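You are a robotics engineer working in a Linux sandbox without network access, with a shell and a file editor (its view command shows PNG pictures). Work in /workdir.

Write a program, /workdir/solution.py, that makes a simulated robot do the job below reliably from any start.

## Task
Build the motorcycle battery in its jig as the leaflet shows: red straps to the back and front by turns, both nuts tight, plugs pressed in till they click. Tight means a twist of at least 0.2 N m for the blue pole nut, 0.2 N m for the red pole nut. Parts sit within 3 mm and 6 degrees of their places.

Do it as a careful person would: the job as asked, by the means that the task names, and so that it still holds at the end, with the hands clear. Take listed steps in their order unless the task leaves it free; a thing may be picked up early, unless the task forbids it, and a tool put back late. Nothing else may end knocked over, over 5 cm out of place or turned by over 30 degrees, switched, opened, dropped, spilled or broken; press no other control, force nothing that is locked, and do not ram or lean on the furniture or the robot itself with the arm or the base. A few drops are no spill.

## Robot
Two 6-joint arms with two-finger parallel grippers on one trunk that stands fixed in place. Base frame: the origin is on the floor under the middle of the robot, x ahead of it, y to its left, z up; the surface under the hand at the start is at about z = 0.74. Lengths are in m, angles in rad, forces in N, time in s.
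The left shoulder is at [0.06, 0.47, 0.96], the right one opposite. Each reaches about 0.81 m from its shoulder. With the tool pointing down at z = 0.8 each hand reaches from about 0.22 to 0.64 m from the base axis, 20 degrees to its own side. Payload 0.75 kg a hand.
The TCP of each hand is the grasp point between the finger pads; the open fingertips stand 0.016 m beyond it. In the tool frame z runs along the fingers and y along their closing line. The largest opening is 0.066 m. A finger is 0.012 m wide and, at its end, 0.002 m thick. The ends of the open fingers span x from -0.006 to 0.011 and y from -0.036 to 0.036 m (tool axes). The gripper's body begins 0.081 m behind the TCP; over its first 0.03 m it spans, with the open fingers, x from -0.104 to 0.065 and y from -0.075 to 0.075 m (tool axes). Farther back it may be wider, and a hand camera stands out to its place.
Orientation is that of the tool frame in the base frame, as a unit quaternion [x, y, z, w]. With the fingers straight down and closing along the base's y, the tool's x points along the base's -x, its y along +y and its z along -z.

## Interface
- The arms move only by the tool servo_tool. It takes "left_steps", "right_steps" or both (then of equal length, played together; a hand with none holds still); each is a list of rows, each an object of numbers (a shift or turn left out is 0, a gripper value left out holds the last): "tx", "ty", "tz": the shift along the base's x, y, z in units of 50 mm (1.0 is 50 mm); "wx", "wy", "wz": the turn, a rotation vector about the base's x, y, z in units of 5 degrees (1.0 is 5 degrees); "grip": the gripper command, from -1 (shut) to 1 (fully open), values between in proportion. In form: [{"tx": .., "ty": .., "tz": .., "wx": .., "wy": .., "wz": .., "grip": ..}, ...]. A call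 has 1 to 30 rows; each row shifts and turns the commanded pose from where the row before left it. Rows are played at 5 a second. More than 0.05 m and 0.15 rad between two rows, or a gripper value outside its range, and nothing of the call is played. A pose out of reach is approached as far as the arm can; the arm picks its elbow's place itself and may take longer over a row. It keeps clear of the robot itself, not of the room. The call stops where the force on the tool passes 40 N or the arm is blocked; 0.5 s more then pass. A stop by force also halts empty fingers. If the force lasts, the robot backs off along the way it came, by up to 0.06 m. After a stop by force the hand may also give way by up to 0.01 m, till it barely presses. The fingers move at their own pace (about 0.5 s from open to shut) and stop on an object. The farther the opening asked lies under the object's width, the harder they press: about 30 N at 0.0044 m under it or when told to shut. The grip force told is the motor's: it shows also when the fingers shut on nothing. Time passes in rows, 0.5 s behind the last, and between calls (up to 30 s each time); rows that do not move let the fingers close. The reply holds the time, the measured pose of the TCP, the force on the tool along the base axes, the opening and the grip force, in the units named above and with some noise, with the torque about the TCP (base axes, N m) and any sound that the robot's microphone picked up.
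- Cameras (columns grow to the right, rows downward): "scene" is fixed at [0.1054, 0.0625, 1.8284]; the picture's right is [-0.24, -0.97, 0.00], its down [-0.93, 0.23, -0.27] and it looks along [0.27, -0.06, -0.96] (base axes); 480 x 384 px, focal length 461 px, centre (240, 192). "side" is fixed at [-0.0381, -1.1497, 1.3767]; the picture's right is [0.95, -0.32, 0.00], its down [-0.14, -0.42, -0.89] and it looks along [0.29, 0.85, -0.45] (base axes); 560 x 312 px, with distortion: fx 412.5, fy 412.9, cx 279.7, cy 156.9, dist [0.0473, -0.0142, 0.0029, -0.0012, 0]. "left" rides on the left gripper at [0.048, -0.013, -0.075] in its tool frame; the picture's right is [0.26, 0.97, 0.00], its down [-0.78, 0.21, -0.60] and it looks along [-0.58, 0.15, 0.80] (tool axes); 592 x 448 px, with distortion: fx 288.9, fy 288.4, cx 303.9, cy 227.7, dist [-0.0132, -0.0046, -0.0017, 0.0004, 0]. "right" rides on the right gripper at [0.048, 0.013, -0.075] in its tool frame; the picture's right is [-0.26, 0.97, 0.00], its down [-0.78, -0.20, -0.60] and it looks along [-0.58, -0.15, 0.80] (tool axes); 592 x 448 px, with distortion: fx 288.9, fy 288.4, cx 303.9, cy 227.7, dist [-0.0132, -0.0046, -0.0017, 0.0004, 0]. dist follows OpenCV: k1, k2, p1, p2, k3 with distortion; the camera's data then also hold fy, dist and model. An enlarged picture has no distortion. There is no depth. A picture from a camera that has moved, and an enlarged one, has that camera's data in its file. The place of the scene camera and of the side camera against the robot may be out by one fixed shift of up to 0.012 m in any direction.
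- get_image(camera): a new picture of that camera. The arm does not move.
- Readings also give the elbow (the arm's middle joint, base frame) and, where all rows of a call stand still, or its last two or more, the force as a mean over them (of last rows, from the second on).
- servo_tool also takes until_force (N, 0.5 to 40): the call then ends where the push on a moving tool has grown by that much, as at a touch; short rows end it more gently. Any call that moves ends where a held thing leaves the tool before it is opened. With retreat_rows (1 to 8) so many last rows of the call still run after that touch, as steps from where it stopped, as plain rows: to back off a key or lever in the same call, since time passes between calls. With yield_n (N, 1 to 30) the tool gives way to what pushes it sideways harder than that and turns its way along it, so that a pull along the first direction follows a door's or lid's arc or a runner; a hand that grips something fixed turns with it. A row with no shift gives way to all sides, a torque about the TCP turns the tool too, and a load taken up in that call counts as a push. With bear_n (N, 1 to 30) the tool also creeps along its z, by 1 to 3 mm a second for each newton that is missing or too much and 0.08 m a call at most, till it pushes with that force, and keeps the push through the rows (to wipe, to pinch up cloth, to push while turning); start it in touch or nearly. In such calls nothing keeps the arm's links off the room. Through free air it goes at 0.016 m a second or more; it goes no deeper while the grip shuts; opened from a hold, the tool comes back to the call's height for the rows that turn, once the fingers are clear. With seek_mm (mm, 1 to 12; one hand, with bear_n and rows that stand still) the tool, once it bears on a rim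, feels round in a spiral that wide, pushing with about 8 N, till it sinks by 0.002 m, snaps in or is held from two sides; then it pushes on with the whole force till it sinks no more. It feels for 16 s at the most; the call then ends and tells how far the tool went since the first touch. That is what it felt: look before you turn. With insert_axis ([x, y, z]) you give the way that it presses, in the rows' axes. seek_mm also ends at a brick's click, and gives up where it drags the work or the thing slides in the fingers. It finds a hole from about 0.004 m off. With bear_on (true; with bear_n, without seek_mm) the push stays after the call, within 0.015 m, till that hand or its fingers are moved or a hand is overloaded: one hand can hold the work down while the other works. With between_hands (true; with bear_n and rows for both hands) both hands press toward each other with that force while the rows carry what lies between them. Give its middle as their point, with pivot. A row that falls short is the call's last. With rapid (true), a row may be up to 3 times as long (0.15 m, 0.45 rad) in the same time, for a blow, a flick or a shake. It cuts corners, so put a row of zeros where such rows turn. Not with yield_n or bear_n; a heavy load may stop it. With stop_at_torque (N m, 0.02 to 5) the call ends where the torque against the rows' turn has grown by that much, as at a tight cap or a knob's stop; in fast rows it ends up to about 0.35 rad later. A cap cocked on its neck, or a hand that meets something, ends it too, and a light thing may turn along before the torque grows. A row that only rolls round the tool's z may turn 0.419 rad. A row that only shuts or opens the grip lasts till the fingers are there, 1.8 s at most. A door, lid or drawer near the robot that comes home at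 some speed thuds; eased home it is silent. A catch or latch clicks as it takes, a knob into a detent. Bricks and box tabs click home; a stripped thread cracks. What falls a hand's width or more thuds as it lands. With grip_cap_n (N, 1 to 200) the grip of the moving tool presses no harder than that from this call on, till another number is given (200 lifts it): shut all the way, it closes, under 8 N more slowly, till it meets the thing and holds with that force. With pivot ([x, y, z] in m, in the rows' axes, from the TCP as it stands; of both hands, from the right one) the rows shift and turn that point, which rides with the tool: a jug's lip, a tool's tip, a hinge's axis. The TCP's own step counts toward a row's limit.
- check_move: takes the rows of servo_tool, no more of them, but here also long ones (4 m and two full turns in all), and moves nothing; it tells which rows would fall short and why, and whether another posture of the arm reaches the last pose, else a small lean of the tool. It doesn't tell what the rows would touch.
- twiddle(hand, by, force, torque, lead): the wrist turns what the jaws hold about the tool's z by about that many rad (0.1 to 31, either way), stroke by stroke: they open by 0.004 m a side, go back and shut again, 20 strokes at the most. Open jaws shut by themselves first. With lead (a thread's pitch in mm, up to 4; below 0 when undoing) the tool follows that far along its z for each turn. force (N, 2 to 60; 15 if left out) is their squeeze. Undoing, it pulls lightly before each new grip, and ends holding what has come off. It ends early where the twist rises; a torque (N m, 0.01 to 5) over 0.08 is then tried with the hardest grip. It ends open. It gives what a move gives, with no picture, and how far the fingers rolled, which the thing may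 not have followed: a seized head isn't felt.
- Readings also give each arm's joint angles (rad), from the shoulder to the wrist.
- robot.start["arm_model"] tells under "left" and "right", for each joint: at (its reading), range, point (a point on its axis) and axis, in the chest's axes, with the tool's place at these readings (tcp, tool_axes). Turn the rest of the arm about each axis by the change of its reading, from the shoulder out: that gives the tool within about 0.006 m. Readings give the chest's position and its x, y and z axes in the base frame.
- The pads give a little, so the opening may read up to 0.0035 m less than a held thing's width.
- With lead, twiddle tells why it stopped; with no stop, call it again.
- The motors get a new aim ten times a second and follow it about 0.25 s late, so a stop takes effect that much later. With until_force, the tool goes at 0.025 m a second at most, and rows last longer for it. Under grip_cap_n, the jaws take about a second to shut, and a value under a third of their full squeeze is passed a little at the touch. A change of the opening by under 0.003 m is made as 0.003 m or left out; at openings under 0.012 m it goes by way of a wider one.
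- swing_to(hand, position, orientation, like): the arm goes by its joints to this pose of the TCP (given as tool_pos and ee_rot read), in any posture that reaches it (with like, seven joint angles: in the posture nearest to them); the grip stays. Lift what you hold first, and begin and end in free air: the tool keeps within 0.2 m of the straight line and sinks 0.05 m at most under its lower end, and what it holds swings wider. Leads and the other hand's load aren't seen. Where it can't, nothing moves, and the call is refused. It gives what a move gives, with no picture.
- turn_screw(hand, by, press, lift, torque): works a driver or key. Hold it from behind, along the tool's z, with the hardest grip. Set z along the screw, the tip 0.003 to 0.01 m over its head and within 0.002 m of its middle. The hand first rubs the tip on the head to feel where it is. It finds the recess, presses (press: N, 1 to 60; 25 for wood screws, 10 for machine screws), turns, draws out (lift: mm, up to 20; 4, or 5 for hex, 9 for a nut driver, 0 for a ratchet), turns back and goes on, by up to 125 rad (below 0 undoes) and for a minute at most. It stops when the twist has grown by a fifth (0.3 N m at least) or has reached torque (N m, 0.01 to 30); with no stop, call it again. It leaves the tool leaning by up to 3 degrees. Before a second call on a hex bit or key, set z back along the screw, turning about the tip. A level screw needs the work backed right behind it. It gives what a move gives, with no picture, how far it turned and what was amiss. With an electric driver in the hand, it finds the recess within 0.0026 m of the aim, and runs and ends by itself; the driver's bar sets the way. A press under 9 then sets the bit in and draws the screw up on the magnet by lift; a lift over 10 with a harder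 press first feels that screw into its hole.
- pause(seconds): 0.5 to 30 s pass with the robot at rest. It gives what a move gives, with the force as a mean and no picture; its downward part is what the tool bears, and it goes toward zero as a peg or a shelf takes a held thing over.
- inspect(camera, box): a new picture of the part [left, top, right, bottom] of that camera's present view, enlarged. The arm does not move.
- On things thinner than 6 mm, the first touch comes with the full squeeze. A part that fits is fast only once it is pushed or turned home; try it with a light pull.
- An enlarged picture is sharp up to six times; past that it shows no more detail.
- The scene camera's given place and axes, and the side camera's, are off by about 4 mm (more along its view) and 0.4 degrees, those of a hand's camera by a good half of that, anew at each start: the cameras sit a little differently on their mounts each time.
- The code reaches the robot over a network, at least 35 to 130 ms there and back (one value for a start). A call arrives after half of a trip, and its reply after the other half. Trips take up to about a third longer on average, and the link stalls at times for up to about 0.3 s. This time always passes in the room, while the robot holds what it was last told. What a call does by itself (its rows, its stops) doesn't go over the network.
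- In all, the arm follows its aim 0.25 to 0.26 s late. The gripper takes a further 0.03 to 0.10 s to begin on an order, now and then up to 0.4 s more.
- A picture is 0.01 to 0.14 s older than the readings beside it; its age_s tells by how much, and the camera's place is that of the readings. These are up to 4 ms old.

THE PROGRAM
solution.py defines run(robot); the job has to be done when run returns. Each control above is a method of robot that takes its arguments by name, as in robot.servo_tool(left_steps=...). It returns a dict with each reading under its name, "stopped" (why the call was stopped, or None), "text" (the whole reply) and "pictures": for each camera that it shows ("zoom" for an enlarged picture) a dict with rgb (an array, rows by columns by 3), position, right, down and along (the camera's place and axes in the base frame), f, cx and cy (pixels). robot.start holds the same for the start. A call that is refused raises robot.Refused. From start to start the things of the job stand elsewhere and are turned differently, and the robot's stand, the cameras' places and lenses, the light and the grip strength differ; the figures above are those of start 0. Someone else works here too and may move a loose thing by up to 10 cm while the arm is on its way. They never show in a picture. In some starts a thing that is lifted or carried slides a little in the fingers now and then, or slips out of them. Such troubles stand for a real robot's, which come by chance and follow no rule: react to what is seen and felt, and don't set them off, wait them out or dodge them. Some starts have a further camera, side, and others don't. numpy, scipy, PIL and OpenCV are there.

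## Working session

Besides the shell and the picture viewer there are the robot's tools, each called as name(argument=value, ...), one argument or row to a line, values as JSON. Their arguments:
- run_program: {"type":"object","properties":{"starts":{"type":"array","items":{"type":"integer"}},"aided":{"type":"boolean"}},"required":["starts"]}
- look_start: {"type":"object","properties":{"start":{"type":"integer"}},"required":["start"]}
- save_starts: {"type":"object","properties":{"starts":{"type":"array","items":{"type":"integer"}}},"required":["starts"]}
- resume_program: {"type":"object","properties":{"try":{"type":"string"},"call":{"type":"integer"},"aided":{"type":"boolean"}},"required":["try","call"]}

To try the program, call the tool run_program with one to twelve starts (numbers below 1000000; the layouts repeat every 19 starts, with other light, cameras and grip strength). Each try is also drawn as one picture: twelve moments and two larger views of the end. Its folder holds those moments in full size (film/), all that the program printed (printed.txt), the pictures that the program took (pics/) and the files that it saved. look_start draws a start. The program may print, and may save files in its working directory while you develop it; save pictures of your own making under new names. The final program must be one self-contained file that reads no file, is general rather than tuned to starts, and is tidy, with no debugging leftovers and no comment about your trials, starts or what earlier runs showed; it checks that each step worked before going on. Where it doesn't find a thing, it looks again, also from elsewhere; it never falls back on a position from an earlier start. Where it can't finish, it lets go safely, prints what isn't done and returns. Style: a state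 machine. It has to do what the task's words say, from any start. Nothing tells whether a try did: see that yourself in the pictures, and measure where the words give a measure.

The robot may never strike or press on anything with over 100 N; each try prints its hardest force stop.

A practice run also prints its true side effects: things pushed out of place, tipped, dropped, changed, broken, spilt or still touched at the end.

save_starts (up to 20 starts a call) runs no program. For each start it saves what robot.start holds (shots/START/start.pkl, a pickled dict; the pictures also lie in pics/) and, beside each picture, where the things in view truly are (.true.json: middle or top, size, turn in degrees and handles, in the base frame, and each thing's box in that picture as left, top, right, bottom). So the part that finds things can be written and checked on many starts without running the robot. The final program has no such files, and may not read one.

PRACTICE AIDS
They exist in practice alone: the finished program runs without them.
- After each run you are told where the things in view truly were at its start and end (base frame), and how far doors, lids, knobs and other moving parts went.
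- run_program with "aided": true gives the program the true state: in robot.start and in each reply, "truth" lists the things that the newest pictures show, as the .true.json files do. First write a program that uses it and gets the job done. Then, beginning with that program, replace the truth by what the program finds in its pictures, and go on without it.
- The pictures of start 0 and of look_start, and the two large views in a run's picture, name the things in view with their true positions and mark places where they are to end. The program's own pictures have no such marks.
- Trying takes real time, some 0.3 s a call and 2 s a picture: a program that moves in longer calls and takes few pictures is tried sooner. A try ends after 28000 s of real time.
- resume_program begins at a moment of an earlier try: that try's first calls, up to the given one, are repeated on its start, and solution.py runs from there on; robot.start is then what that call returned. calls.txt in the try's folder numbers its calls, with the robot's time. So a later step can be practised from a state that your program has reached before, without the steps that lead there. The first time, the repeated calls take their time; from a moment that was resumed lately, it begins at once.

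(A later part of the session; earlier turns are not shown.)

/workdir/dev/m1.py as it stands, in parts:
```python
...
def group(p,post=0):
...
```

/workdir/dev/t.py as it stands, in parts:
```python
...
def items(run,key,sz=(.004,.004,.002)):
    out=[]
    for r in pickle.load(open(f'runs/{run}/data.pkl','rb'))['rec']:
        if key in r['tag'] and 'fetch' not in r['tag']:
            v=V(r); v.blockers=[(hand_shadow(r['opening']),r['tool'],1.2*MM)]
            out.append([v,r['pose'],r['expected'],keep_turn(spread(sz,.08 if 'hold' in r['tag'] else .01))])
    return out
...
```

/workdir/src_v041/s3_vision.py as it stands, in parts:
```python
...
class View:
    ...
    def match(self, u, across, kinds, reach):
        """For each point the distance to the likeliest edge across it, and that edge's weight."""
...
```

```bash
cd /workdir && cat src/s4_models.py; cat dev/w.py; cat dev/show.sh; cat dev/build.sh; cat dev/ed.py
```

```text
# ---------------------------------------------------------------- what things look like

FINGERTIP = np.array([3.3, 0, 15.6]) * MM       # middle of the fingers' ends, in the tool's axes

# The case stands on the table with its front toward -x and the minus end toward +y.
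CASE_X, CASE_Y, RIM, CASE_FLOOR = 36.75 * MM, 70.25 * MM, 107.5 * MM, 10.5 * MM
JIG_X, JIG_Y, JIG_TOP = 59.5 * MM, 99.5 * MM, 6 * MM
CELL_Y = (2.5 - np.arange(6)) * 23 * MM
JIG_BLOCKS = [box((-0.024, end * CASE_Y, 0), (0.024, end * (CASE_Y + 0.013), 0.026)) for end in (-1, 1)] + [
    box((side * CASE_X, y - 0.011, 0), (side * (CASE_X + 0.013), y + 0.011, 0.026))
    for side in (-1, 1) for y in (-0.043, 0.043)]


@functools.lru_cache(32)
def finger_solids(*openings):
    """The room that each finger takes up on its way between some openings."""
    sections = ((15.6, -1.6, 8.3, 0, 1.6), (-32, -19, 20, 4, 24), (-50, -27, 27, 5, 26), (-80, -18, 18, 8, 26))
    return [Solid([(x * MM, side * (opening / 2 + y * MM), z * MM) for opening in openings
                   for z, x0, x1, y0, y1 in sections for x in (x0, x1) for y in (y0, y1)])
            for side in (-1, 1)]


def hand_shape(opening):
    """The outline of the fingertips as the hand's own camera sees it."""
    shape = Shape()
    for side in (-1, 1):
        back, front, outer, back_up, outer_up = (
            (x * MM, side * (opening / 2 + y * MM), z * MM) for x, y, z in
            ((-1.6, 0, 15.6), (8.3, 0, 15.6), (8.3, 1.6, 15.6), (-11.6, 2.7, -13), (11.3, 9.9, -1.1)))
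        shape.line(back, front, (0, side, -1), DARK, 10)
        shape.line(back, back_up, (0, side, 0), DARK, 16)
        shape.line(outer, outer_up, (-1, 0, 0), DARK, 12)
    return shape


def hand_shadow(opening):
    shape = Shape()
    for solid in finger_solids(opening):
        shape.add(solid)
    return shape


def case_shape():
    shape = Shape()
    shape.rectangle((-CASE_X, CASE_X), (-CASE_Y, CASE_Y), RIM, BRIGHT, (24, 46))
    for y in CELL_Y:
        shape.rectangle((-34.25 * MM, 34.25 * MM), (y - 10.25 * MM, y + 10.25 * MM), RIM, DARK, (14, 4))
    for x, y in itertools.product((-CASE_X, CASE_X), (-CASE_Y, CASE_Y)):
        shape.line((x, y, 0.032), (x, y, RIM), (-x, -y, 0), ANY, 20)
    shape.rectangle((-JIG_X, JIG_X), (-JIG_Y, JIG_Y), JIG_TOP, BRIGHT, (30, 50))
    for y, kind in ((53.5 * MM, BLUE), (-53.5 * MM, RED)):
        shape.circle(np.array([-CASE_X, y, 80.3 * MM]), 9.5 * MM, kind, 16, rot_y(np.pi / 2))
    shape.add(box((-CASE_X, -CASE_Y, 0), (CASE_X, CASE_Y, RIM)))
    shape.add(box((-JIG_X, -JIG_Y, 0), (JIG_X, JIG_Y, JIG_TOP)))
    for block in JIG_BLOCKS:
        shape.add(block)
    return shape


# Every part has its origin in the middle of its foot. A group has its red strap toward +x.
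STRAP_X, POST_TOP = 19 * MM, 141 * MM


def post_shape():
    """The brass end of a post, with the origin in its top."""
    shape = Shape()
    shape.body([polygon(0, 0, z * MM, r * MM, 20) for z, r in ((-13, 4), (-1.5, 4), (0, 3.1))], YELLOW, 1, (10, 1))
    shape.circle(np.zeros(3), 3.1 * MM, ANY, 12)
    return shape


def group_shape(post):
    """Post is +1 for one on the red strap, -1 for one on the grey strap, 0 for none."""
    shape = Shape((post_shape(), frame((post * STRAP_X, 0, POST_TOP)))) if post else Shape()
    shape.body([oblong((-32.8, 32.8), (-6.7, 6.7), z) * MM for z in (0, 90)], BLUE, (14, 0, 14, 0), 18)
    for y in ((-9, -7.3), (7.3, 9)):
        shape.body([oblong((-31, 31), y, z) * MM for z in (0, 87)], NOT_BLUE, (16, 0, 16, 0), 18)
    for side, lug in ((1, 5), (-1, 9)):
        layers = [oblong((side * 19 - 5.7 + c, side * 19 + 5.7 - c), (c - 7.7, 7.7 - c), z) * MM
                  for z, c in ((96.6, 0), (107, 0), (108, 1))]
        shape.outline(layers, RED if side > 0 else ANY, 5, (4, 0))
        shape.add(Solid(layers))
        shape.add(box(np.array([side * 19 - 5, -lug, 86]) * MM, np.array([side * 19 + 5, lug, 97]) * MM))
    if post:
        shape.circle(np.array([post * STRAP_X, 0, 110 * MM]), 7.5 * MM, BRIGHT)
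        shape.add(column(post * STRAP_X, 0, 7.5 * MM, 108 * MM, 110 * MM))
        shape.add(column(post * STRAP_X, 0, 4 * MM, 110 * MM, 128 * MM))
    return shape


COVER_TOP, RIDGE_TOP, RIDGE_X = 24 * MM, 36 * MM, 21 * MM
UNDER_COVER = box((-40.5 * MM, -74 * MM, 0), (40.5 * MM, 74 * MM, RIM))


def cover_shape():
    """It lies as on the case: the ridge toward +x, the minus end toward +y."""
    shape = Shape()
    shape.body([oblong((-40.5, 40.5), (-74, 74), z) * MM for z in (0, 24)], DARK, (14, 24, 14, 24), 4)
    shape.rectangle((8 * MM, 34 * MM), (-74 * MM, 74 * MM), RIDGE_TOP, ANY, (4, 24))
    shape.add(box((8 * MM, -74 * MM, COVER_TOP), (34 * MM, 74 * MM, RIDGE_TOP)))
    for y in CELL_Y:
        shape.circle(np.array([RIDGE_X, y, RIDGE_TOP]), 5.2 * MM, DARK, 14)
    for end, kind in ((1, BLUE), (-1, RED)):
        shape.circle(np.array([-STRAP_X, end * CELL_Y[0], COVER_TOP]), 5.15 * MM, DARK, 14)
        shape.circle(np.array([-STRAP_X, end * 34.4 * MM, COVER_TOP]), 9 * MM, kind)
    return shape


def ring_shape(radius, bore, height, kind):
    shape = Shape()
    shape.body([polygon(0, 0, z * MM, radius * MM, 32) for z in (0, height)], kind, 1, 4)
    for z in (0, height):
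        shape.circle(z * MM * UP, radius * MM, ANY, 24)
        shape.circle(z * MM * UP, bore * MM, DARK, 24)
    return shape


def nut_shape(kind):
    """A twelve-sided head on a round collar."""
    shape = Shape()
    head = [polygon(0, 0, z * MM, 12.5 * MM, 12) @ rot_z(15 * DEG) for z in (4, 15)]
    shape.body(head, kind, 3, 4)
    shape.body([polygon(0, 0, z * MM, 8 * MM) for z in (0, 6)], ANY, 1, 3)
    for a, b in zip(head[1], np.roll(head[1], -1, 0)):
        shape.line(a, b, -(a + b) * (1, 1, 0), ANY, 3)
    shape.circle(np.zeros(3), 8 * MM, ANY, 24)
    for z in (0, 15):
        shape.circle(z * MM * UP, 4.2 * MM, DARK, 24)
    return shape


def plug_shape():
    shape = Shape()
    shape.body([polygon(0, 0, z * MM, r * MM, 32) for z, r in ((11, 8.8), (23.2, 8.8), (24, 8))], YELLOW, 1, (6, 0))
    shape.body([polygon(0, 0, z * MM, r * MM, 16) for z, r in ((0, 3.3), (3, 4.8), (14, 4.8))], ANY, 1, (2, 6))
    for z, radius, count in ((24, 8, 24), (11, 8.8, 24), (0, 3.3, 12)):
        shape.circle(z * MM * UP, radius * MM, ANY, count)
    return shape


def leaflet_shape():
    """The origin is in the middle of its lower edge."""
    corners = np.array([(0, -210, 2), (0, 210, 2), (156, 210, 270), (156, -210, 270)]) * MM
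    face = unit(np.array([-270, 0, 156]))
    shape = Shape()
    for a, b in zip(corners, np.roll(corners, -1, 0)):
        shape.line(a, b, corners.mean(0) - (a + b) / 2, BRIGHT, 40, (face, -face))
    shape.add(Solid([corners, corners * (1, 1, 0) + (0.002, 0, 0)]))
    return shape


CASE, LEAFLET, POST = case_shape(), leaflet_shape(), post_shape()

# What a part is supplied in: its foot's height there, and about that foot the holder and what hides the part.
Holder = namedtuple('Holder', 'height solid screen')
RACK = Holder(6 * MM, box((-0.04, -0.024, -0.006), (0.04, 0.024, 0.026)),
              box((-0.04, -0.011, -0.006), (0.04, 0.011, 0.07)))
TRAY = Holder(7 * MM, box((-0.02, -0.02, -0.007), (0.02, 0.02, 0.0105)),
              box((-0.02, -0.02, -0.007), (0.02, 0.02, 0.01)))


class Grip:
    """Where the fingertips take a part and how wide it is there; sizes are in mm and angles in degrees.

    turns and slides: the ways in which a hand may hold it; squeeze: the force in N; pad: where, across
    the fingertip, it is held; swings: whether the part swings upright when it is held lightly there;
    by_ends: whether the fingers close along the part's upright axis.
    """

    def __init__(self, point, width, turns=range(0, 360, 15), slides=(0,), squeeze=200, pad=3.3, swings=False,
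                 by_ends=False):
        self.point, self.width, self.squeeze = np.array(point) * MM, width * MM, squeeze
        self.holds = np.array(list(itertools.product(turns, slides))) * (DEG, MM)
        self.pad = np.r_[pad * MM, FINGERTIP[1:]]
        self.swings, self.by_ends = swings, by_ends

    def grasp(self, turn, slide, lean):
        """The tool's pose in the part's axes.

        A leaning finger puts its lower corner to the point, and one that comes from the foot reaches past it.
        """
        R = hand_axes(turn, lean) @ rot_z(self.by_ends * np.pi / 2)
        corner = (0 if self.by_ends else 7 if self.swings else 5) * MM * abs(np.sin(lean))
        past = 0 if self.swings else 7 * MM * max(0, abs(lean) / (45 * DEG) - 3)
        return frame(self.point + (0, slide, corner + past) + 4.5 * MM * R[:, 2] * (1, 1, 0) - R @ self.pad, R)


BY_STRAPS = Grip((0, 0, 94.5), 49.6, (90, -90), swings=True)
BY_PLATES = Grip((0, 0, 66), 18, (0, 180))
SHUT = Grip((0, 0, 0), 0)

# By how many degrees, and in how many directions, a part may be propped up.
LEANINGS = (22, 4), (45, 8), (67, 12), (90, 12)
ROUND_LEANINGS = [(tilt, 1) for tilt in (22, 45, 67, 112, 135, 157)]


class Kind:
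    """A sort of part; sizes are in mm and angles in degrees.

    mark: the colour and place of a patch by which it is first noticed; sides: how it may lie, as
    turns from upright; spin: see Shape; repeats: shifts along its y after which it looks much the same;
    gives: its share, beside the pads', in the way that the fingers sink in.
    """

    def __init__(self, name, shape, grip, mark, sides=((0, 90, 0),), holder=None, spin=0, repeats=(), gives=0.0):
        self.name, self.shape, self.grip, self.round, self.gives = name, shape, grip, spin is not None, gives
        self.colour, self.mark = mark[0], np.array(mark[1:]) * MM
        self.sure = 0.6 if self.round else 0.46        # the score from which a fit is trusted
        self.repeats = [frame((0, y * MM, 0)) for y in (0, *repeats)]
        self.cloud = shape.cloud()
        self.middle = (self.cloud.min(0) + self.cloud.max(0)) / 2
        self.rests = [np.eye(4)] + [self.laid(side) for side in sides]
        self.leanings = [self.laid(rot_z(a)[:, 1] * tilt)
                         for tilt, count in (ROUND_LEANINGS if self.round else LEANINGS)
                         for a in np.arange(count) * 2 * np.pi / count]
        self.end_grip = Grip(self.middle / MM, 2 * self.middle[2] / MM, squeeze=grip.squeeze, by_ends=True)
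        self.holder, self.supplied = holder, Shape((shape, np.eye(4)))
        if holder:
            self.supplied.add(holder.screen)
        shape.spin = self.supplied.spin = spin * DEG if self.round else None

    def laid(self, turn):
        """The pose in which it touches the ground when it is turned from upright."""
        pose = frame(R=rot(np.array(turn) * DEG)) @ frame(-self.middle)
        return raised(pose, -apply(pose, self.cloud)[:, 2].min())

    def squashed(self, direction, sunk):
        """Its shape between fingers that have sunk in by a share of its width, along a direction in its own axes."""
        if not self.gives:
            return self.shape
        strain = self.gives * sunk * (np.eye(3) - 4 * np.outer(direction, direction)) / 3
        shape = Shape((self.shape, turned_about(self.middle, np.eye(3) + strain)))
        shape.spin = self.shape.spin
        return shape

    def grip_at(self, pose):
        """A group that lies on its narrow side cannot be taken by its straps."""
        return BY_PLATES if self.grip is BY_STRAPS and abs(pose[2, 0]) > 0.7 else self.grip


MINUS, PLAIN, PLUS = (
    Kind(name, group_shape(post), BY_STRAPS, (RED, 19, 0, 104),
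         ((90, 0, 0), (-90, 0, 0), (0, 90, 0), (0, -90, 0)), RACK, spin=None)
    for name, post in (('minus end group', -1), ('plate group', 0), ('plus end group', 1)))
COVER = Kind('cover', cover_shape(), Grip((21, 0, 26.5), 26, (90, -90), (0, 23, -23, 46, -46)),
             (RED, -19, -34.4, 24), (), spin=None, repeats=(23, -23, 46, -46, 69, -69, 92, -92))
SEAL = Kind('seal', ring_shape(10.5, 4.5, 8, GREEN), Grip((0, 0, 2), 21, squeeze=9), (GREEN, 0, 0, 4), gives=0.45)
BUSH = Kind('bush', ring_shape(8.5, 4.4, 9, YELLOW), Grip((0, 0, 2.5), 17), (YELLOW, 0, 0, 4.5))
BLUE_NUT, RED_NUT = (
    Kind(name, nut_shape(colour), Grip((0, 0, 5), 24.2, pad=1), (colour, 0, 0, 10), ((0, 90, 0), (0, 180, 0)), spin=15)
    for name, colour in (('blue nut', BLUE), ('red nut', RED)))
PLUG = Kind('plug', plug_shape(), Grip((0, 0, 14.5), 17.6), (YELLOW, 0, 0, 17), ((0, 90, 0), (0, 180, 0)), TRAY)
GROUPS, RINGS, NUTS = (MINUS, PLAIN, PLUS), (SEAL, BUSH), (BLUE_NUT, RED_NUT)
KINDS = GROUPS + NUTS + (COVER, *RINGS, PLUG)


# ---------------------------------------------------------------- the leaflet's steps

COVER_SEAT = frame((0, 0, 101 * MM))
POST_END = CASE_FLOOR + POST_TOP
PITCH = 1.25 * MM
TIGHT = 0.33            # N m at the wrist, with a margin over what the leaflet asks
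FIRM = 0.28             # this does as well if it is read several times, as when the fingers begin to slip

# seat: the part's place in the case's axes; entry: its height over the seat when it first meets
# what guides it; depth: how far it must sink from there to be in; catch: how far off it still goes in.
Step = namedtuple('Step', 'name kind seat entry depth catch')


def leaflet_steps(far_end):
    """The plugs go in from the far end of their row on, so that the hand never passes over one."""
    steps = [Step(f'{kind.name} in cell {cell + 1}', kind,
                  frame((0, CELL_Y[cell], CASE_FLOOR), rot_z(cell % 2 * np.pi)), RIM - CASE_FLOOR, 6 * MM, 2 * MM)
             for kind, cell in ((MINUS, 0), (PLAIN, 2), (PLAIN, 4), (PLAIN, 1), (PLAIN, 3), (PLUS, 5))]
    steps.append(Step('cover', COVER, COVER_SEAT, 29 * MM, 6 * MM, 2 * MM))
    for kinds, height, depth in (((SEAL, SEAL), 125, 3.5), ((BUSH, BUSH), 133, 3.5), (NUTS, 142, 4)):
        steps += [Step(f'{kind.name} on the {pole} post', kind, frame((-STRAP_X, y, height * MM)),
                       POST_END - height * MM, depth * MM, 1.5 * MM)
                  for kind, pole, y in zip(kinds, ('minus', 'plus'), CELL_Y[[0, 5]])]
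    return steps + [Step(f'plug in cell {cell + 1}', PLUG,
                         frame((RIDGE_X, CELL_Y[cell], 126 * MM)), 11 * MM, 5 * MM, 1.7 * MM)
                    for cell in np.argsort(-far_end * CELL_Y)]

# ---- dev only
import resource, pickle, time, sys, re, glob, traceback
np.set_printoptions(precision=4, suppress=True, linewidth=200)
REC=[]; NPIC=[0]; LOG=[None]; JOB=[None]
def note(*a):
    if LOG[0]: LOG[0].f.write('# '+' '.join(map(str,a))+'\n'); LOG[0].f.flush()
def mmdeg(d): return np.r_[np.round(d[:3]*1000,1),np.round(d[3:]/DEG,1)]
def draw(view,shape,pose):
    im=np.uint8(view.image*255); rows=shape.rows[view.showing(shape,pose)]
    for p in view.pixels(apply(pose,rows[:,:3])): cv2.circle(im,tuple(np.int32(np.round(p*16))),14,(255,0,255),-1,cv2.LINE_AA,4)
    return im
def short(t):
    for a,b in(('the force on the tool changed by as much as was asked','force'),("; the commanded pose now lies on the row's line, as far along as the tool got",''),(r' \((left|right) hand\)',''),('; the commanded pose is now the measured one','')): t=re.sub(a,b,t)
    return t[:400]
class Logged:
    def __init__(s,robot): s.r=robot; s.start=robot.start; s.Refused=robot.Refused; s.f=open('log.txt','w'); s.n=0; s.last=None; LOG[0]=s
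    def __getattr__(s,name):
        def call(**k):
            s.n+=1
            rep=getattr(s.r,name)(**k)
            if 'truth' in rep and rep.get('pictures'): s.last=rep['truth']
            h='left' if 'left_steps' in k or k.get('hand')=='left' else 'right'
            kk=' '.join('%s=%s'%(a[:7],b) for a,b in k.items() if not a.endswith('_steps') and a!='pivot')
            if h+'_steps' in k:
                rows=k[h+'_steps']; tot=[sum(r.get(a,0) for r in rows)*m for a,m in zip(('tx','ty','tz','wx','wy','wz'),(50,50,50,5,5,5))]
                kk+=' g%.2f'%rows[0]['grip'] if 'grip' in rows[0] else ' %dx%s'%(len(rows),np.round(tot,1).tolist())
                extra=short(' '.join(l for l in rep['text'].split('\n') if not l.startswith(('left_','right_','time_s','chest')) and 'joints allow' not in l))
                s.f.write('%d %.0f %s %s | %s F%s T%s o%.1f | %s | q%s\n'%(s.n,rep['time_s'],h[0],kk,np.round(np.array(rep[h+'_tool_pos'])*1000,1).tolist(),rep[h+'_contact_force'],rep[h+'_torque'][2],rep[h+'_opening']*1000,extra,rep[h+'_joint angles']))
                if 'crack' in extra or 'out of reach' in extra or 'blocked' in extra or '40' in extra: print('  !',s.n,extra[:150])
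            s.f.flush()
            return rep
        return call
NAMES={MINUS:'minus end group',PLAIN:'small plate group',PLUS:'plus end group',COVER:'small battery cover',SEAL:'post seal',BUSH:'terminal bush',BLUE_NUT:'blue pole nut',RED_NUT:'red pole nut',PLUG:'filler plug'}
def true_of(kind,pose):
    T=[t for t in LOG[0].last or [] if t['name']==NAMES[kind]]; m=apply(pose,kind.middle)
    if not T: return ''
    t=min(T,key=lambda t:np.linalg.norm(t['centre']-m)); return 'true %s tilt %s off %s'%(t['centre'],t['tilt'],np.round((m-t['centre'])*1000))
_search=View.search
def _logged_search(view,shape,poses,covariance,*a,**k):
    fit=_search(view,shape,poses,covariance,*a,**k)
    f=sys._getframe(1); who=f.f_code.co_name
    while who in('<genexpr>','refind'): f=f.f_back; who=f.f_code.co_name
    if who=='explanations' or who=='examine' and fit.score<0.5 or who in('sight_case','find_fingers') and fit.score>0.5: 
        if who not in('explanations','examine'): note(who,'%.2f'%fit.score,mmdeg(difference(fit.pose,poses[0])))
        return fit
    kind=([q for q in KINDS if shape in(q.shape,q.supplied)]+[SEAL if who=="inspect_hold" else None])[0]
    NPIC[0]+=1; t='%03d %s %s %.2f %d'%(NPIC[0],who,kind.name if kind else '',fit.score,max(fit.evidence,-99))
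    note(t,mmdeg(difference(fit.pose,poses[0])),true_of(kind,fit.pose) if kind else '')
    im=draw(view,shape,fit.pose); cv2.putText(im,t,(4,18),0,0.7,(0,0,0),4); cv2.putText(im,t,(4,18),0,0.7,(255,255,0),2)
    cv2.imwrite('f%03d.jpg'%NPIC[0],im[...,::-1],[1,80])
    if not hasattr(view,'jpg'): view.jpg=cv2.imencode('.jpg',np.uint8(view.image*255+.5),[1,97,cv2.IMWRITE_JPEG_SAMPLING_FACTOR,cv2.IMWRITE_JPEG_SAMPLING_FACTOR_444])[1]
    hand=JOB[0].move.arm if JOB[0] and JOB[0].move and JOB[0].move.arm else None
    REC.append(dict(tag=t,jpg=view.jpg,focal=view.focal,centre=view.centre,camera=view.camera,tool=hand and hand.tool(),opening=hand and hand.opening,expected=poses[0],covariance=covariance,pose=fit.pose))
    return fit
View.search=_logged_search
def _wrap(cls,name,show):
    old=getattr(cls,name)
    def new(self,*a,**k):
        r=old(self,*a,**k); note(name,show(self,r,*a)); return r
    setattr(cls,name,new)
_wrap(Hand,'tap',lambda s,r,t,st,i:'%s aim %s entry %.1f'%(np.round(r*1000,1),np.round((t-JOB[0].target)[:2,3]*1000,1),st.entry*1000))
_wrap(Hand,'push_home',lambda s,r,*a:'%.1f %s'%(r*1000,s.clicked))
_wrap(Hand,'push_till_click',lambda s,r,t:'%.1f %s'%(s.offset(t)[2]*1000,s.clicked))
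_wrap(Hand,'reach_down',lambda s,r,t:'%s %s'%(r,np.round(s.offset(t)*1000,1)))
_wrap(Hand,'screw_on',lambda s,r,n,l,a,b,h:'%s lean %d %.1f..%.1f h %.1f'%(r,l/DEG,a,b,h*1000))
class Saver(pickle.Pickler):
    def persistent_id(s,o): return 'robot' if isinstance(o,Logged) else o.name if isinstance(o,Kind) else None
    def reducer_override(s,o):
        if isinstance(o,type) and o.__module__ not in sys.modules or isinstance(o,type) and globals().get(o.__name__) is o and o.__name__ in('Job','Hand','SceneCamera','Table','Part','Step','Move','State'): return eval,('0#'+o.__name__,)
        return NotImplemented
class Loader(pickle.Unpickler):
    def persistent_load(s,i): return LOG[0] if i=='robot' else [k for k in KINDS if k.name==i][0]
    def find_class(s,m,n): return (lambda t:globals()[t[2:]]) if n=='eval' else super().find_class(m,n)
def checkpoint(job,state):
    r=LOG[0]; start=dict(r.start,pictures={h:dict(p,rgb=np.broadcast_to(np.uint8(0),p['rgb'].shape).shape) for h,p in r.start['pictures'].items()})
    with open('ck%04d.pkl'%r.n,'wb') as f: Saver(f).dump((r.n,start,job,state.name))
def restore(path):
    n,start,job,name=Loader(open(path,'rb')).load()
    for p in start['pictures'].values(): p['rgb']=np.zeros(p['rgb'],np.uint8)
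    if LOG[0]: LOG[0].n=n; LOG[0].start=start
    return job,State[name],start
RESUME=None; STOP=None
def run(robot):
    robot=Logged(robot); t0=time.time(); counts=Counter()
    job,state=restore(RESUME)[:2] if RESUME else (Job(robot),State.FIND_FIXTURES); JOB[0]=job
    try:
        while state is not State.END:
            if state in(State.CHOOSE,State.SURVEY,State.TIGHTEN,State.FIT,State.CALIBRATE): checkpoint(job,state)
            if STOP and STOP(job,state): break
            if time.time()-t0>3300: print('DEV TIME LIMIT'); break
            note('==',robot.n,state.name,job.steps[0].name if job.steps else '','%.0fs cpu %.0f %dMB'%(time.time()-t0,time.process_time(),resource.getrusage(0).ru_maxrss/1024)); was=state; counts[state.name]+=1
            try: state=getattr(job,state.name.lower())()
            except (Lost,Blocked) as e: note('raised',repr(e)); state=State.LOST if isinstance(e,Lost) else State.BLOCKED
            if was is State.CHOOSE and state in(State.PICK,State.PUSH): m=job.move; note('move',m.arm.name,'lean %d cost %.1f'%(m.lean/DEG,m.cost),m.last,'tilt %d'%(tilt_of(m.part.pose)/DEG),'ends'*m.grip.by_ends,'wide'*bool(m.gap>0.013),m.part.pose[:3,3],m.target[:3,3])
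            if was is State.CALIBRATE:
                for a in job.hands: note(a.name,len(a.sightings),'rms',np.round(np.std([difference(c,a.camera(q)) for q,c,_ in a.sightings],0)*1000,2),np.round(a.lens[:3,3]*1000,1))
            if was is State.SURVEY: note('missing',{k.name:n for k,n in job.missing().items()})
    finally:
        pickle.dump(dict(rec=REC),open('data.pkl','wb')); print(dict(counts),'%.0f s'%(time.time()-t0))
_setback=Job.setback
def _logged_setback(s,what,state): note('SETBACK',what); s.setbacks+=1; return state
Job.setback=_logged_setback
INJECT=None; DICE=np.random.default_rng()
_close_on=Hand.close_on; _servo=Hand.servo
def _inj_close(s,part,*a):
    ok=_close_on(s,part,*a); s.budget=INJECT(JOB[0],part) if ok and INJECT else None
    return ok
def _inj_servo(s,rows,**k):
    if s.part is not None and getattr(s,'budget',None) is not None:
        for i,r in enumerate(rows):
            s.budget-=0.05*np.linalg.norm([r.get(a,0) for a in('tx','ty','tz')])
            if s.budget<0:
                s.budget=None; rows=[dict(r) for r in rows[:i+2]]; rows[i]['grip']=min(1,2*(s.opening+0.005)/MAX_OPENING-1)
                _servo(s,rows,**k); _servo(s,[{'grip':-1}]); s.lag=np.zeros(6)
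                note('DROP',s.part.kind.name,np.round(s.held_pose()[:3,3]-JOB[0].table.case[:3,3],3)); raise Lost
    return _servo(s,rows,**k)
Hand.close_on=_inj_close; Hand.servo=_inj_servo
_lost=Job.lost
def _logged_lost(job):
    hand,part=job.move.arm,job.move.part; r=_lost(job); p=part.pose[:3,3]
    v=look(job.scene,p*(1,1,0)+np.array([(-.16,-.16,.74),(.16,.16,.74),(-.16,.16,.74),(.16,-.16,.74)])); NPIC[0]+=1
    cv2.imwrite('f%03d.jpg'%NPIC[0],np.uint8(v.image*255)[...,::-1]); T=[t for t in LOG[0].last or [] if t['name']==NAMES[part.kind]]
    T=sorted(T,key=lambda t:(t['tilt']<3,np.linalg.norm((t['centre']-p)[:2])))[:1]
    text='lost f%d '%NPIC[0]+' '.join('%s tilt %s'%(np.round(t['centre']-job.table.case[:3,3],3),t['tilt']) for t in T); note(text)
    return r
Job.lost=_logged_lost
show () 
{ 
    awk -v a=$2 -v b=$3 '$1+0>=a && $1+0<=b && $1!="#"' runs/$1/log.txt | sed 's/| q\[.*//; s/, /,/g' | cut -c1-200
}
notes () 
{ 
    grep '^#' runs/$1/log.txt | grep -v ' examine \|sight_case\|find_fingers' | awk -v a=$2 -v b=$3 '$2=="=="{on=($3>=a && $3<=b)} on' | sed 's/  */ /g; s/^# //' | cut -c1-150
}
#!/bin/bash
cd /workdir; cat src/s[0-9]*.py > solution.py; for f in "$@"; do cat dev/$f >> solution.py; done; python3 -m py_compile solution.py && wc -l solution.py
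def sub(f,a,b,n=1):
    p='/workdir/src/'+[x for x in __import__('os').listdir('/workdir/src') if x.startswith(f)][0]; t=open(p).read()
    assert t.count(a)>=1,(f,a)
    assert n==0 or t.count(a)==n,(f,a,t.count(a))
    open(p,'w').write(t.replace(a,b))
def between(f,a,b,new):
    p='/workdir/src/'+[x for x in __import__('os').listdir('/workdir/src') if x.startswith(f)][0]; t=open(p).read()
    assert t.count(a)==1,(f,a,t.count(a)); i=t.index(a); j=t.index(b,i+len(a)) if b else len(t)
    open(p,'w').write(t[:i]+new+t[j:])
```

```bash
cd /workdir && python3 - <<'E'
import glob,re
for f in sorted(glob.glob('runs/0[234]*/log.txt')):
    L=[l for l in open(f) if l.startswith('#')]
    for i,l in enumerate(L):
        m=re.match(r'# tap \[\s*(\S+)\s+(\S+)\s+(\S+?)\s*\].*entry (26.5|18.5)',l)
        if m:
            e=float(m.group(4)); z=float(m.group(3))
            if e-3.5-4<z<e-3.5:
                nxt=[x[2:].strip()[:75] for x in L[i+1:i+6] if not x.startswith('# ==')]
                print(f.split('/')[1],e,z,' || '.join(re.sub(r'\s+',' ',x) for x in nxt[:3]))
E
```

```text
027_start0 26.5 22.2 136 inspect_hold seal 0.91 35 [-0.4 0.5 0.7 0.4 0.5 0. ] true [0.389,  || tap [-0.6 -0.2 26.5] aim [ 0.5 -1. ] entry 26.5 || 137 inspect_hold seal 0.91 35 [-0.1 0.1 0.1 0. 0. 0. ] true [0.389, 
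028_start14 26.5 20.4 push_home -2.2 False || 283 check seal 0.70 40 [-0.5 -0.1 0.5 0. -0. -0. ] true [0.49, 0.196, 0 || move right lean 40 cost 3.8 True [ 0.4568 -0.3113 0.7394] [0.482 0.0925 0
028_start9 18.5 11.5 push_home 0.9 False || 241 check bush 0.74 44 [-0.7 -0.1 0.8 0.6 -0.8 -0. ] true [0.44, 0.033, 0 || move left lean 35 cost 2.3 True [ 0.31 -0.1609 0.7403] [0.4421 0.1566 0.
031_start17 26.5 22.8 push_home 13.9 False || 388 register cover 0.56 37 [-0.2 0.7 0.4 -0.1 0. 0. ] true [0.459, 0.1 || 389 check seal 0.74 43 [-1.5 0.8 13.5 0.2 -0.2 0. ] true [0.439, 0.199, 
033_start43 26.5 22.9 push_home -0.8 False || 133 check seal 0.72 30 [-0.7 -0.5 -0.6 0.2 -1. -0. ] true [0.389, -0.018, || move left lean 0 cost 0.5 True tilt 0 [0.3108 0.1342 0.7395] [0.394 0.09
036_start56 26.5 21.6 push_home 1.5 False || 128 check seal 0.79 40 [-0.5 -0.1 -0.6 0.2 -0.5 0. ] true [0.441, 0.032,  || move right lean 0 cost 4.5 False tilt 0 [ 0.5595 -0.2572 0.7396] [ 0.32 
036_start70 18.5 12.4 push_home 0.1 False || 143 check bush 0.85 55 [ 0.1 1.7 1.1 -0.3 0.1 -0. ] true [0.44, 0.099, 0 || move right lean 25 cost 1.5 True tilt 0 [ 0.5448 -0.0714 0.7398] [ 0.435
038_start77 26.5 22.8 push_home -0.7 False || 089 check seal 0.79 49 [-0.3 -0.4 -0. 0.1 -0.6 -0. ] true [0.391, 0.083,  || move left lean 20 cost 1.7 True tilt 0 [0.3196 0.1183 0.7401] [0.4002 0.2
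038_start79 26.5 22.4 push_home -1.8 False || 121 check seal 0.16 -13 [-0.7 -0.2 0.1 -0. -0.1 0. ] true [0.445, 0.099, || move right lean 20 cost 1.2 True tilt 0 [ 0.4758 -0.1125 0.7393] [ 0.446
038_start79 26.5 22.9 push_home -1.3 False || 128 check seal 0.13 -12 [-0.7 -0.3 -3. 0.2 -0.2 0. ] true [0.445, 0.099, || move right lean 40 cost 3.3 True tilt 0 [ 0.5219 -0.2107 0.7395] [0.4459
038_start79 18.5 11.5 push_home 7.0 False || 162 register cover 0.87 59 [ 0.5 1. 0.2 -0. 0.1 -0.1] true [0.46, 0.04 || 163 check bush 0.47 17 [ 0.2 -0.4 9.9 0. -0.6 0. ] true [0.442, 0.098, 
038_start79 18.5 11.1 push_home 8.6 False || 169 register cover 0.87 59 [ 1. 1.2 0.3 0. 0.1 -0.2] true [0.461, 0.0 || 170 check bush 0.47 16 [-0.5 -1. 10.7 0.1 -0.8 -0. ] true [0.442, 0.098, 
038_start79 18.5 11.8 push_home -0.7 False || 205 check bush 0.27 -3 [-0.2 0.1 0.1 -0.5 0.2 0. ] true [0.441, -0.017, || move right lean 35 cost 2.6 True tilt 0 [ 0.4318 -0.2246 0.7399] [0.4459
038_start84 26.5 22.6 push_home -0.4 False || 114 check seal 0.79 49 [ 0.2 0.2 -0.9 0.2 -0.4 0. ] true [0.541, 0.083,  || move left lean 45 cost 4.7 True tilt 0 [0.6433 0.1905 0.7399] [0.5298 0.1
039_start79 26.5 22.7 054 inspect_hold 0.83 36 [ 1.2 -0.3 2.3 -4.1 -13.2 0.2] || 055 inspect_hold 0.90 41 [ 0.5 -0.1 0.6 -1.4 -3.9 0. ] || 056 register cover 0.79 89 [ 0.5 0.6 0.3 -0. 0.5 -0. ] true [0.46, 0.04
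040_start76 26.5 19.5 091 inspect_hold seal 0.62 24 [ -0.2 -0.2 0.9 -13.4 -13.5 -0.1] true [0 || 092 inspect_hold seal 0.63 25 [-0. 0.1 0. -0. -0.1 0. ] true [0.386,  || 093 register cover 0.85 50 [-0. 0. -0. 0.1 0.1 -0.3] true [0.409, 0.0
040_start86 26.5 22.2 089 inspect_hold seal 0.53 17 [ -0. -0. 3.1 -10.8 -0.1 -0.1] true [0 || push_home 2.0 False || 090 check seal 0.72 41 [ 0.5 -0.2 1.1 -0.2 -0.2 -0. ] true [0.391, 0.198, 
040_start86 26.5 21.4 096 inspect_hold seal 0.81 36 [ 0.1 0.1 -0.1 0.4 -0.6 -0. ] true [0.39, 0 || push_home -1.7 False || 097 check seal 0.79 49 [-0. -0.5 -0. 0.3 -0.3 0. ] true [0.39, 0.082, 0
040_start88 26.5 19.4 087 inspect_hold seal 0.66 27 [-1.2 -0.5 0.8 0.2 -0. 0. ] true [0.44, 0 || push_home 0.3 False || 088 check seal 0.80 50 [ 0. 0.5 0.1 0.2 -0.6 0. ] true [0.44, 0.099, 0
```

```bash
cd /workdir && ls runs | tail -60 | tr '\n' ' '; python3 - <<'E'
import glob,re,numpy as np
Z={26.5:[],18.5:[]}
for f in sorted(glob.glob('/workdir/runs/0[234]*/log.txt')):
    for l in open(f):
        m=re.match(r'# tap \[\s*(\S+)\s+(\S+)\s+(\S+?)\s*\].*entry (26.5|18.5)',l)
        if m: Z[float(m.group(4))].append(float(m.group(3)))
for e,z in Z.items(): print(e,len(z),np.sort(np.round(np.array(z)-e,1)).tolist())
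E
```

```text
033_start43 033_start44 033_start45 034_start46 034_start47 034_start48 034_start49 034_start50 034_start51 034_start52 034_start53 036_start49 036_start52 036_start55 036_start56 036_start57 036_start66 036_start69 036_start70 037_start57 038_start77 038_start78 038_start79 038_start80 038_start81 038_start82 038_start83 038_start84 039_start79 040_start76 040_start85 040_start86 040_start87 040_start88 040_start89 040_start91 040_start92 041_start90 041_start93 041_start94 041_start95 041_start96 041_start97 041_start98 041_start99 042_start100 042_start101 042_start102 042_start103 042_start104 042_start105 042_start106 042_start107 043_start101 043_start79 043_start85 043_start87 043_start91 043_start92 044_start79 26.5 131 [-16.0, -14.4, -14.3, -14.1, -13.9, -13.8, -13.6, -13.6, -13.5, -13.5, -13.5, -13.4, -13.3, -13.3, -13.2, -13.2, -13.1, -13.0, -13.0, -13.0, -12.9, -12.9, -12.9, -12.8, -12.8, -12.8, -12.8, -12.7, -12.7, -12.6, -12.6, -12.6, -12.5, -12.5, -12.4, -12.4, -12.4, -12.3, -12.2, -12.2, -12.2, -12.2, -12.2, -12.2, -12.0, -12.0, -12.0, -12.0, -11.9, -11.8, -11.8, -11.7, -11.7, -11.7, -11.6, -11.6, -11.6, -11.6, -11.4, -11.4, -11.3, -11.3, -11.3, -11.2, -11.2, -11.2, -11.1, -10.9, -10.9, -10.8, -10.8, -10.7, -10.6, -10.4, -10.3, -10.3, -10.2, -10.0, -9.9, -9.7, -9.6, -9.6, -9.5, -9.5, -9.3, -8.9, -8.0, -8.0, -7.8, -7.7, -7.1, -7.0, -6.1, -5.1, -4.9, -4.3, -4.3, -4.1, -3.9, -3.8, -3.7, -3.7, -3.6, -3.6, -2.2, -1.8, -1.6, -1.5, -1.5, -1.4, -1.3, -1.3, -1.1, -1.1, -0.7, -0.7, -0.7, -0.7, -0.7, -0.6, -0.6, -0.5, -0.3, -0.3, -0.3, -0.1, 0.0, 0.1, 0.3, 0.3, 0.3]
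18.5 107 [-14.6, -14.6, -13.6, -13.5, -12.9, -12.8, -12.8, -12.7, -12.7, -12.6, -12.6, -12.6, -12.6, -12.5, -12.5, -12.5, -12.5, -12.4, -12.4, -12.4, -12.4, -12.4, -12.4, -12.4, -12.3, -12.3, -12.3, -12.3, -12.3, -12.3, -12.3, -12.3, -12.3, -12.3, -12.2, -12.2, -12.2, -12.1, -12.1, -12.1, -12.1, -12.1, -12.1, -12.0, -12.0, -12.0, -11.9, -11.9, -11.9, -11.9, -11.8, -11.7, -11.6, -11.5, -11.5, -11.5, -11.5, -11.4, -11.4, -11.4, -11.3, -11.3, -11.3, -11.3, -11.2, -11.2, -11.1, -11.1, -11.0, -11.0, -10.9, -10.8, -10.5, -10.4, -10.4, -10.3, -10.3, -10.3, -10.3, -10.2, -10.2, -10.1, -9.9, -9.9, -9.7, -9.4, -9.3, -9.1, -8.9, -8.9, -8.4, -8.4, -8.3, -8.2, -7.4, -7.0, -7.0, -6.7, -6.1, -0.1, 0.0, 0.0, 0.1, 0.5, 0.5, 0.9, 1.9]
```

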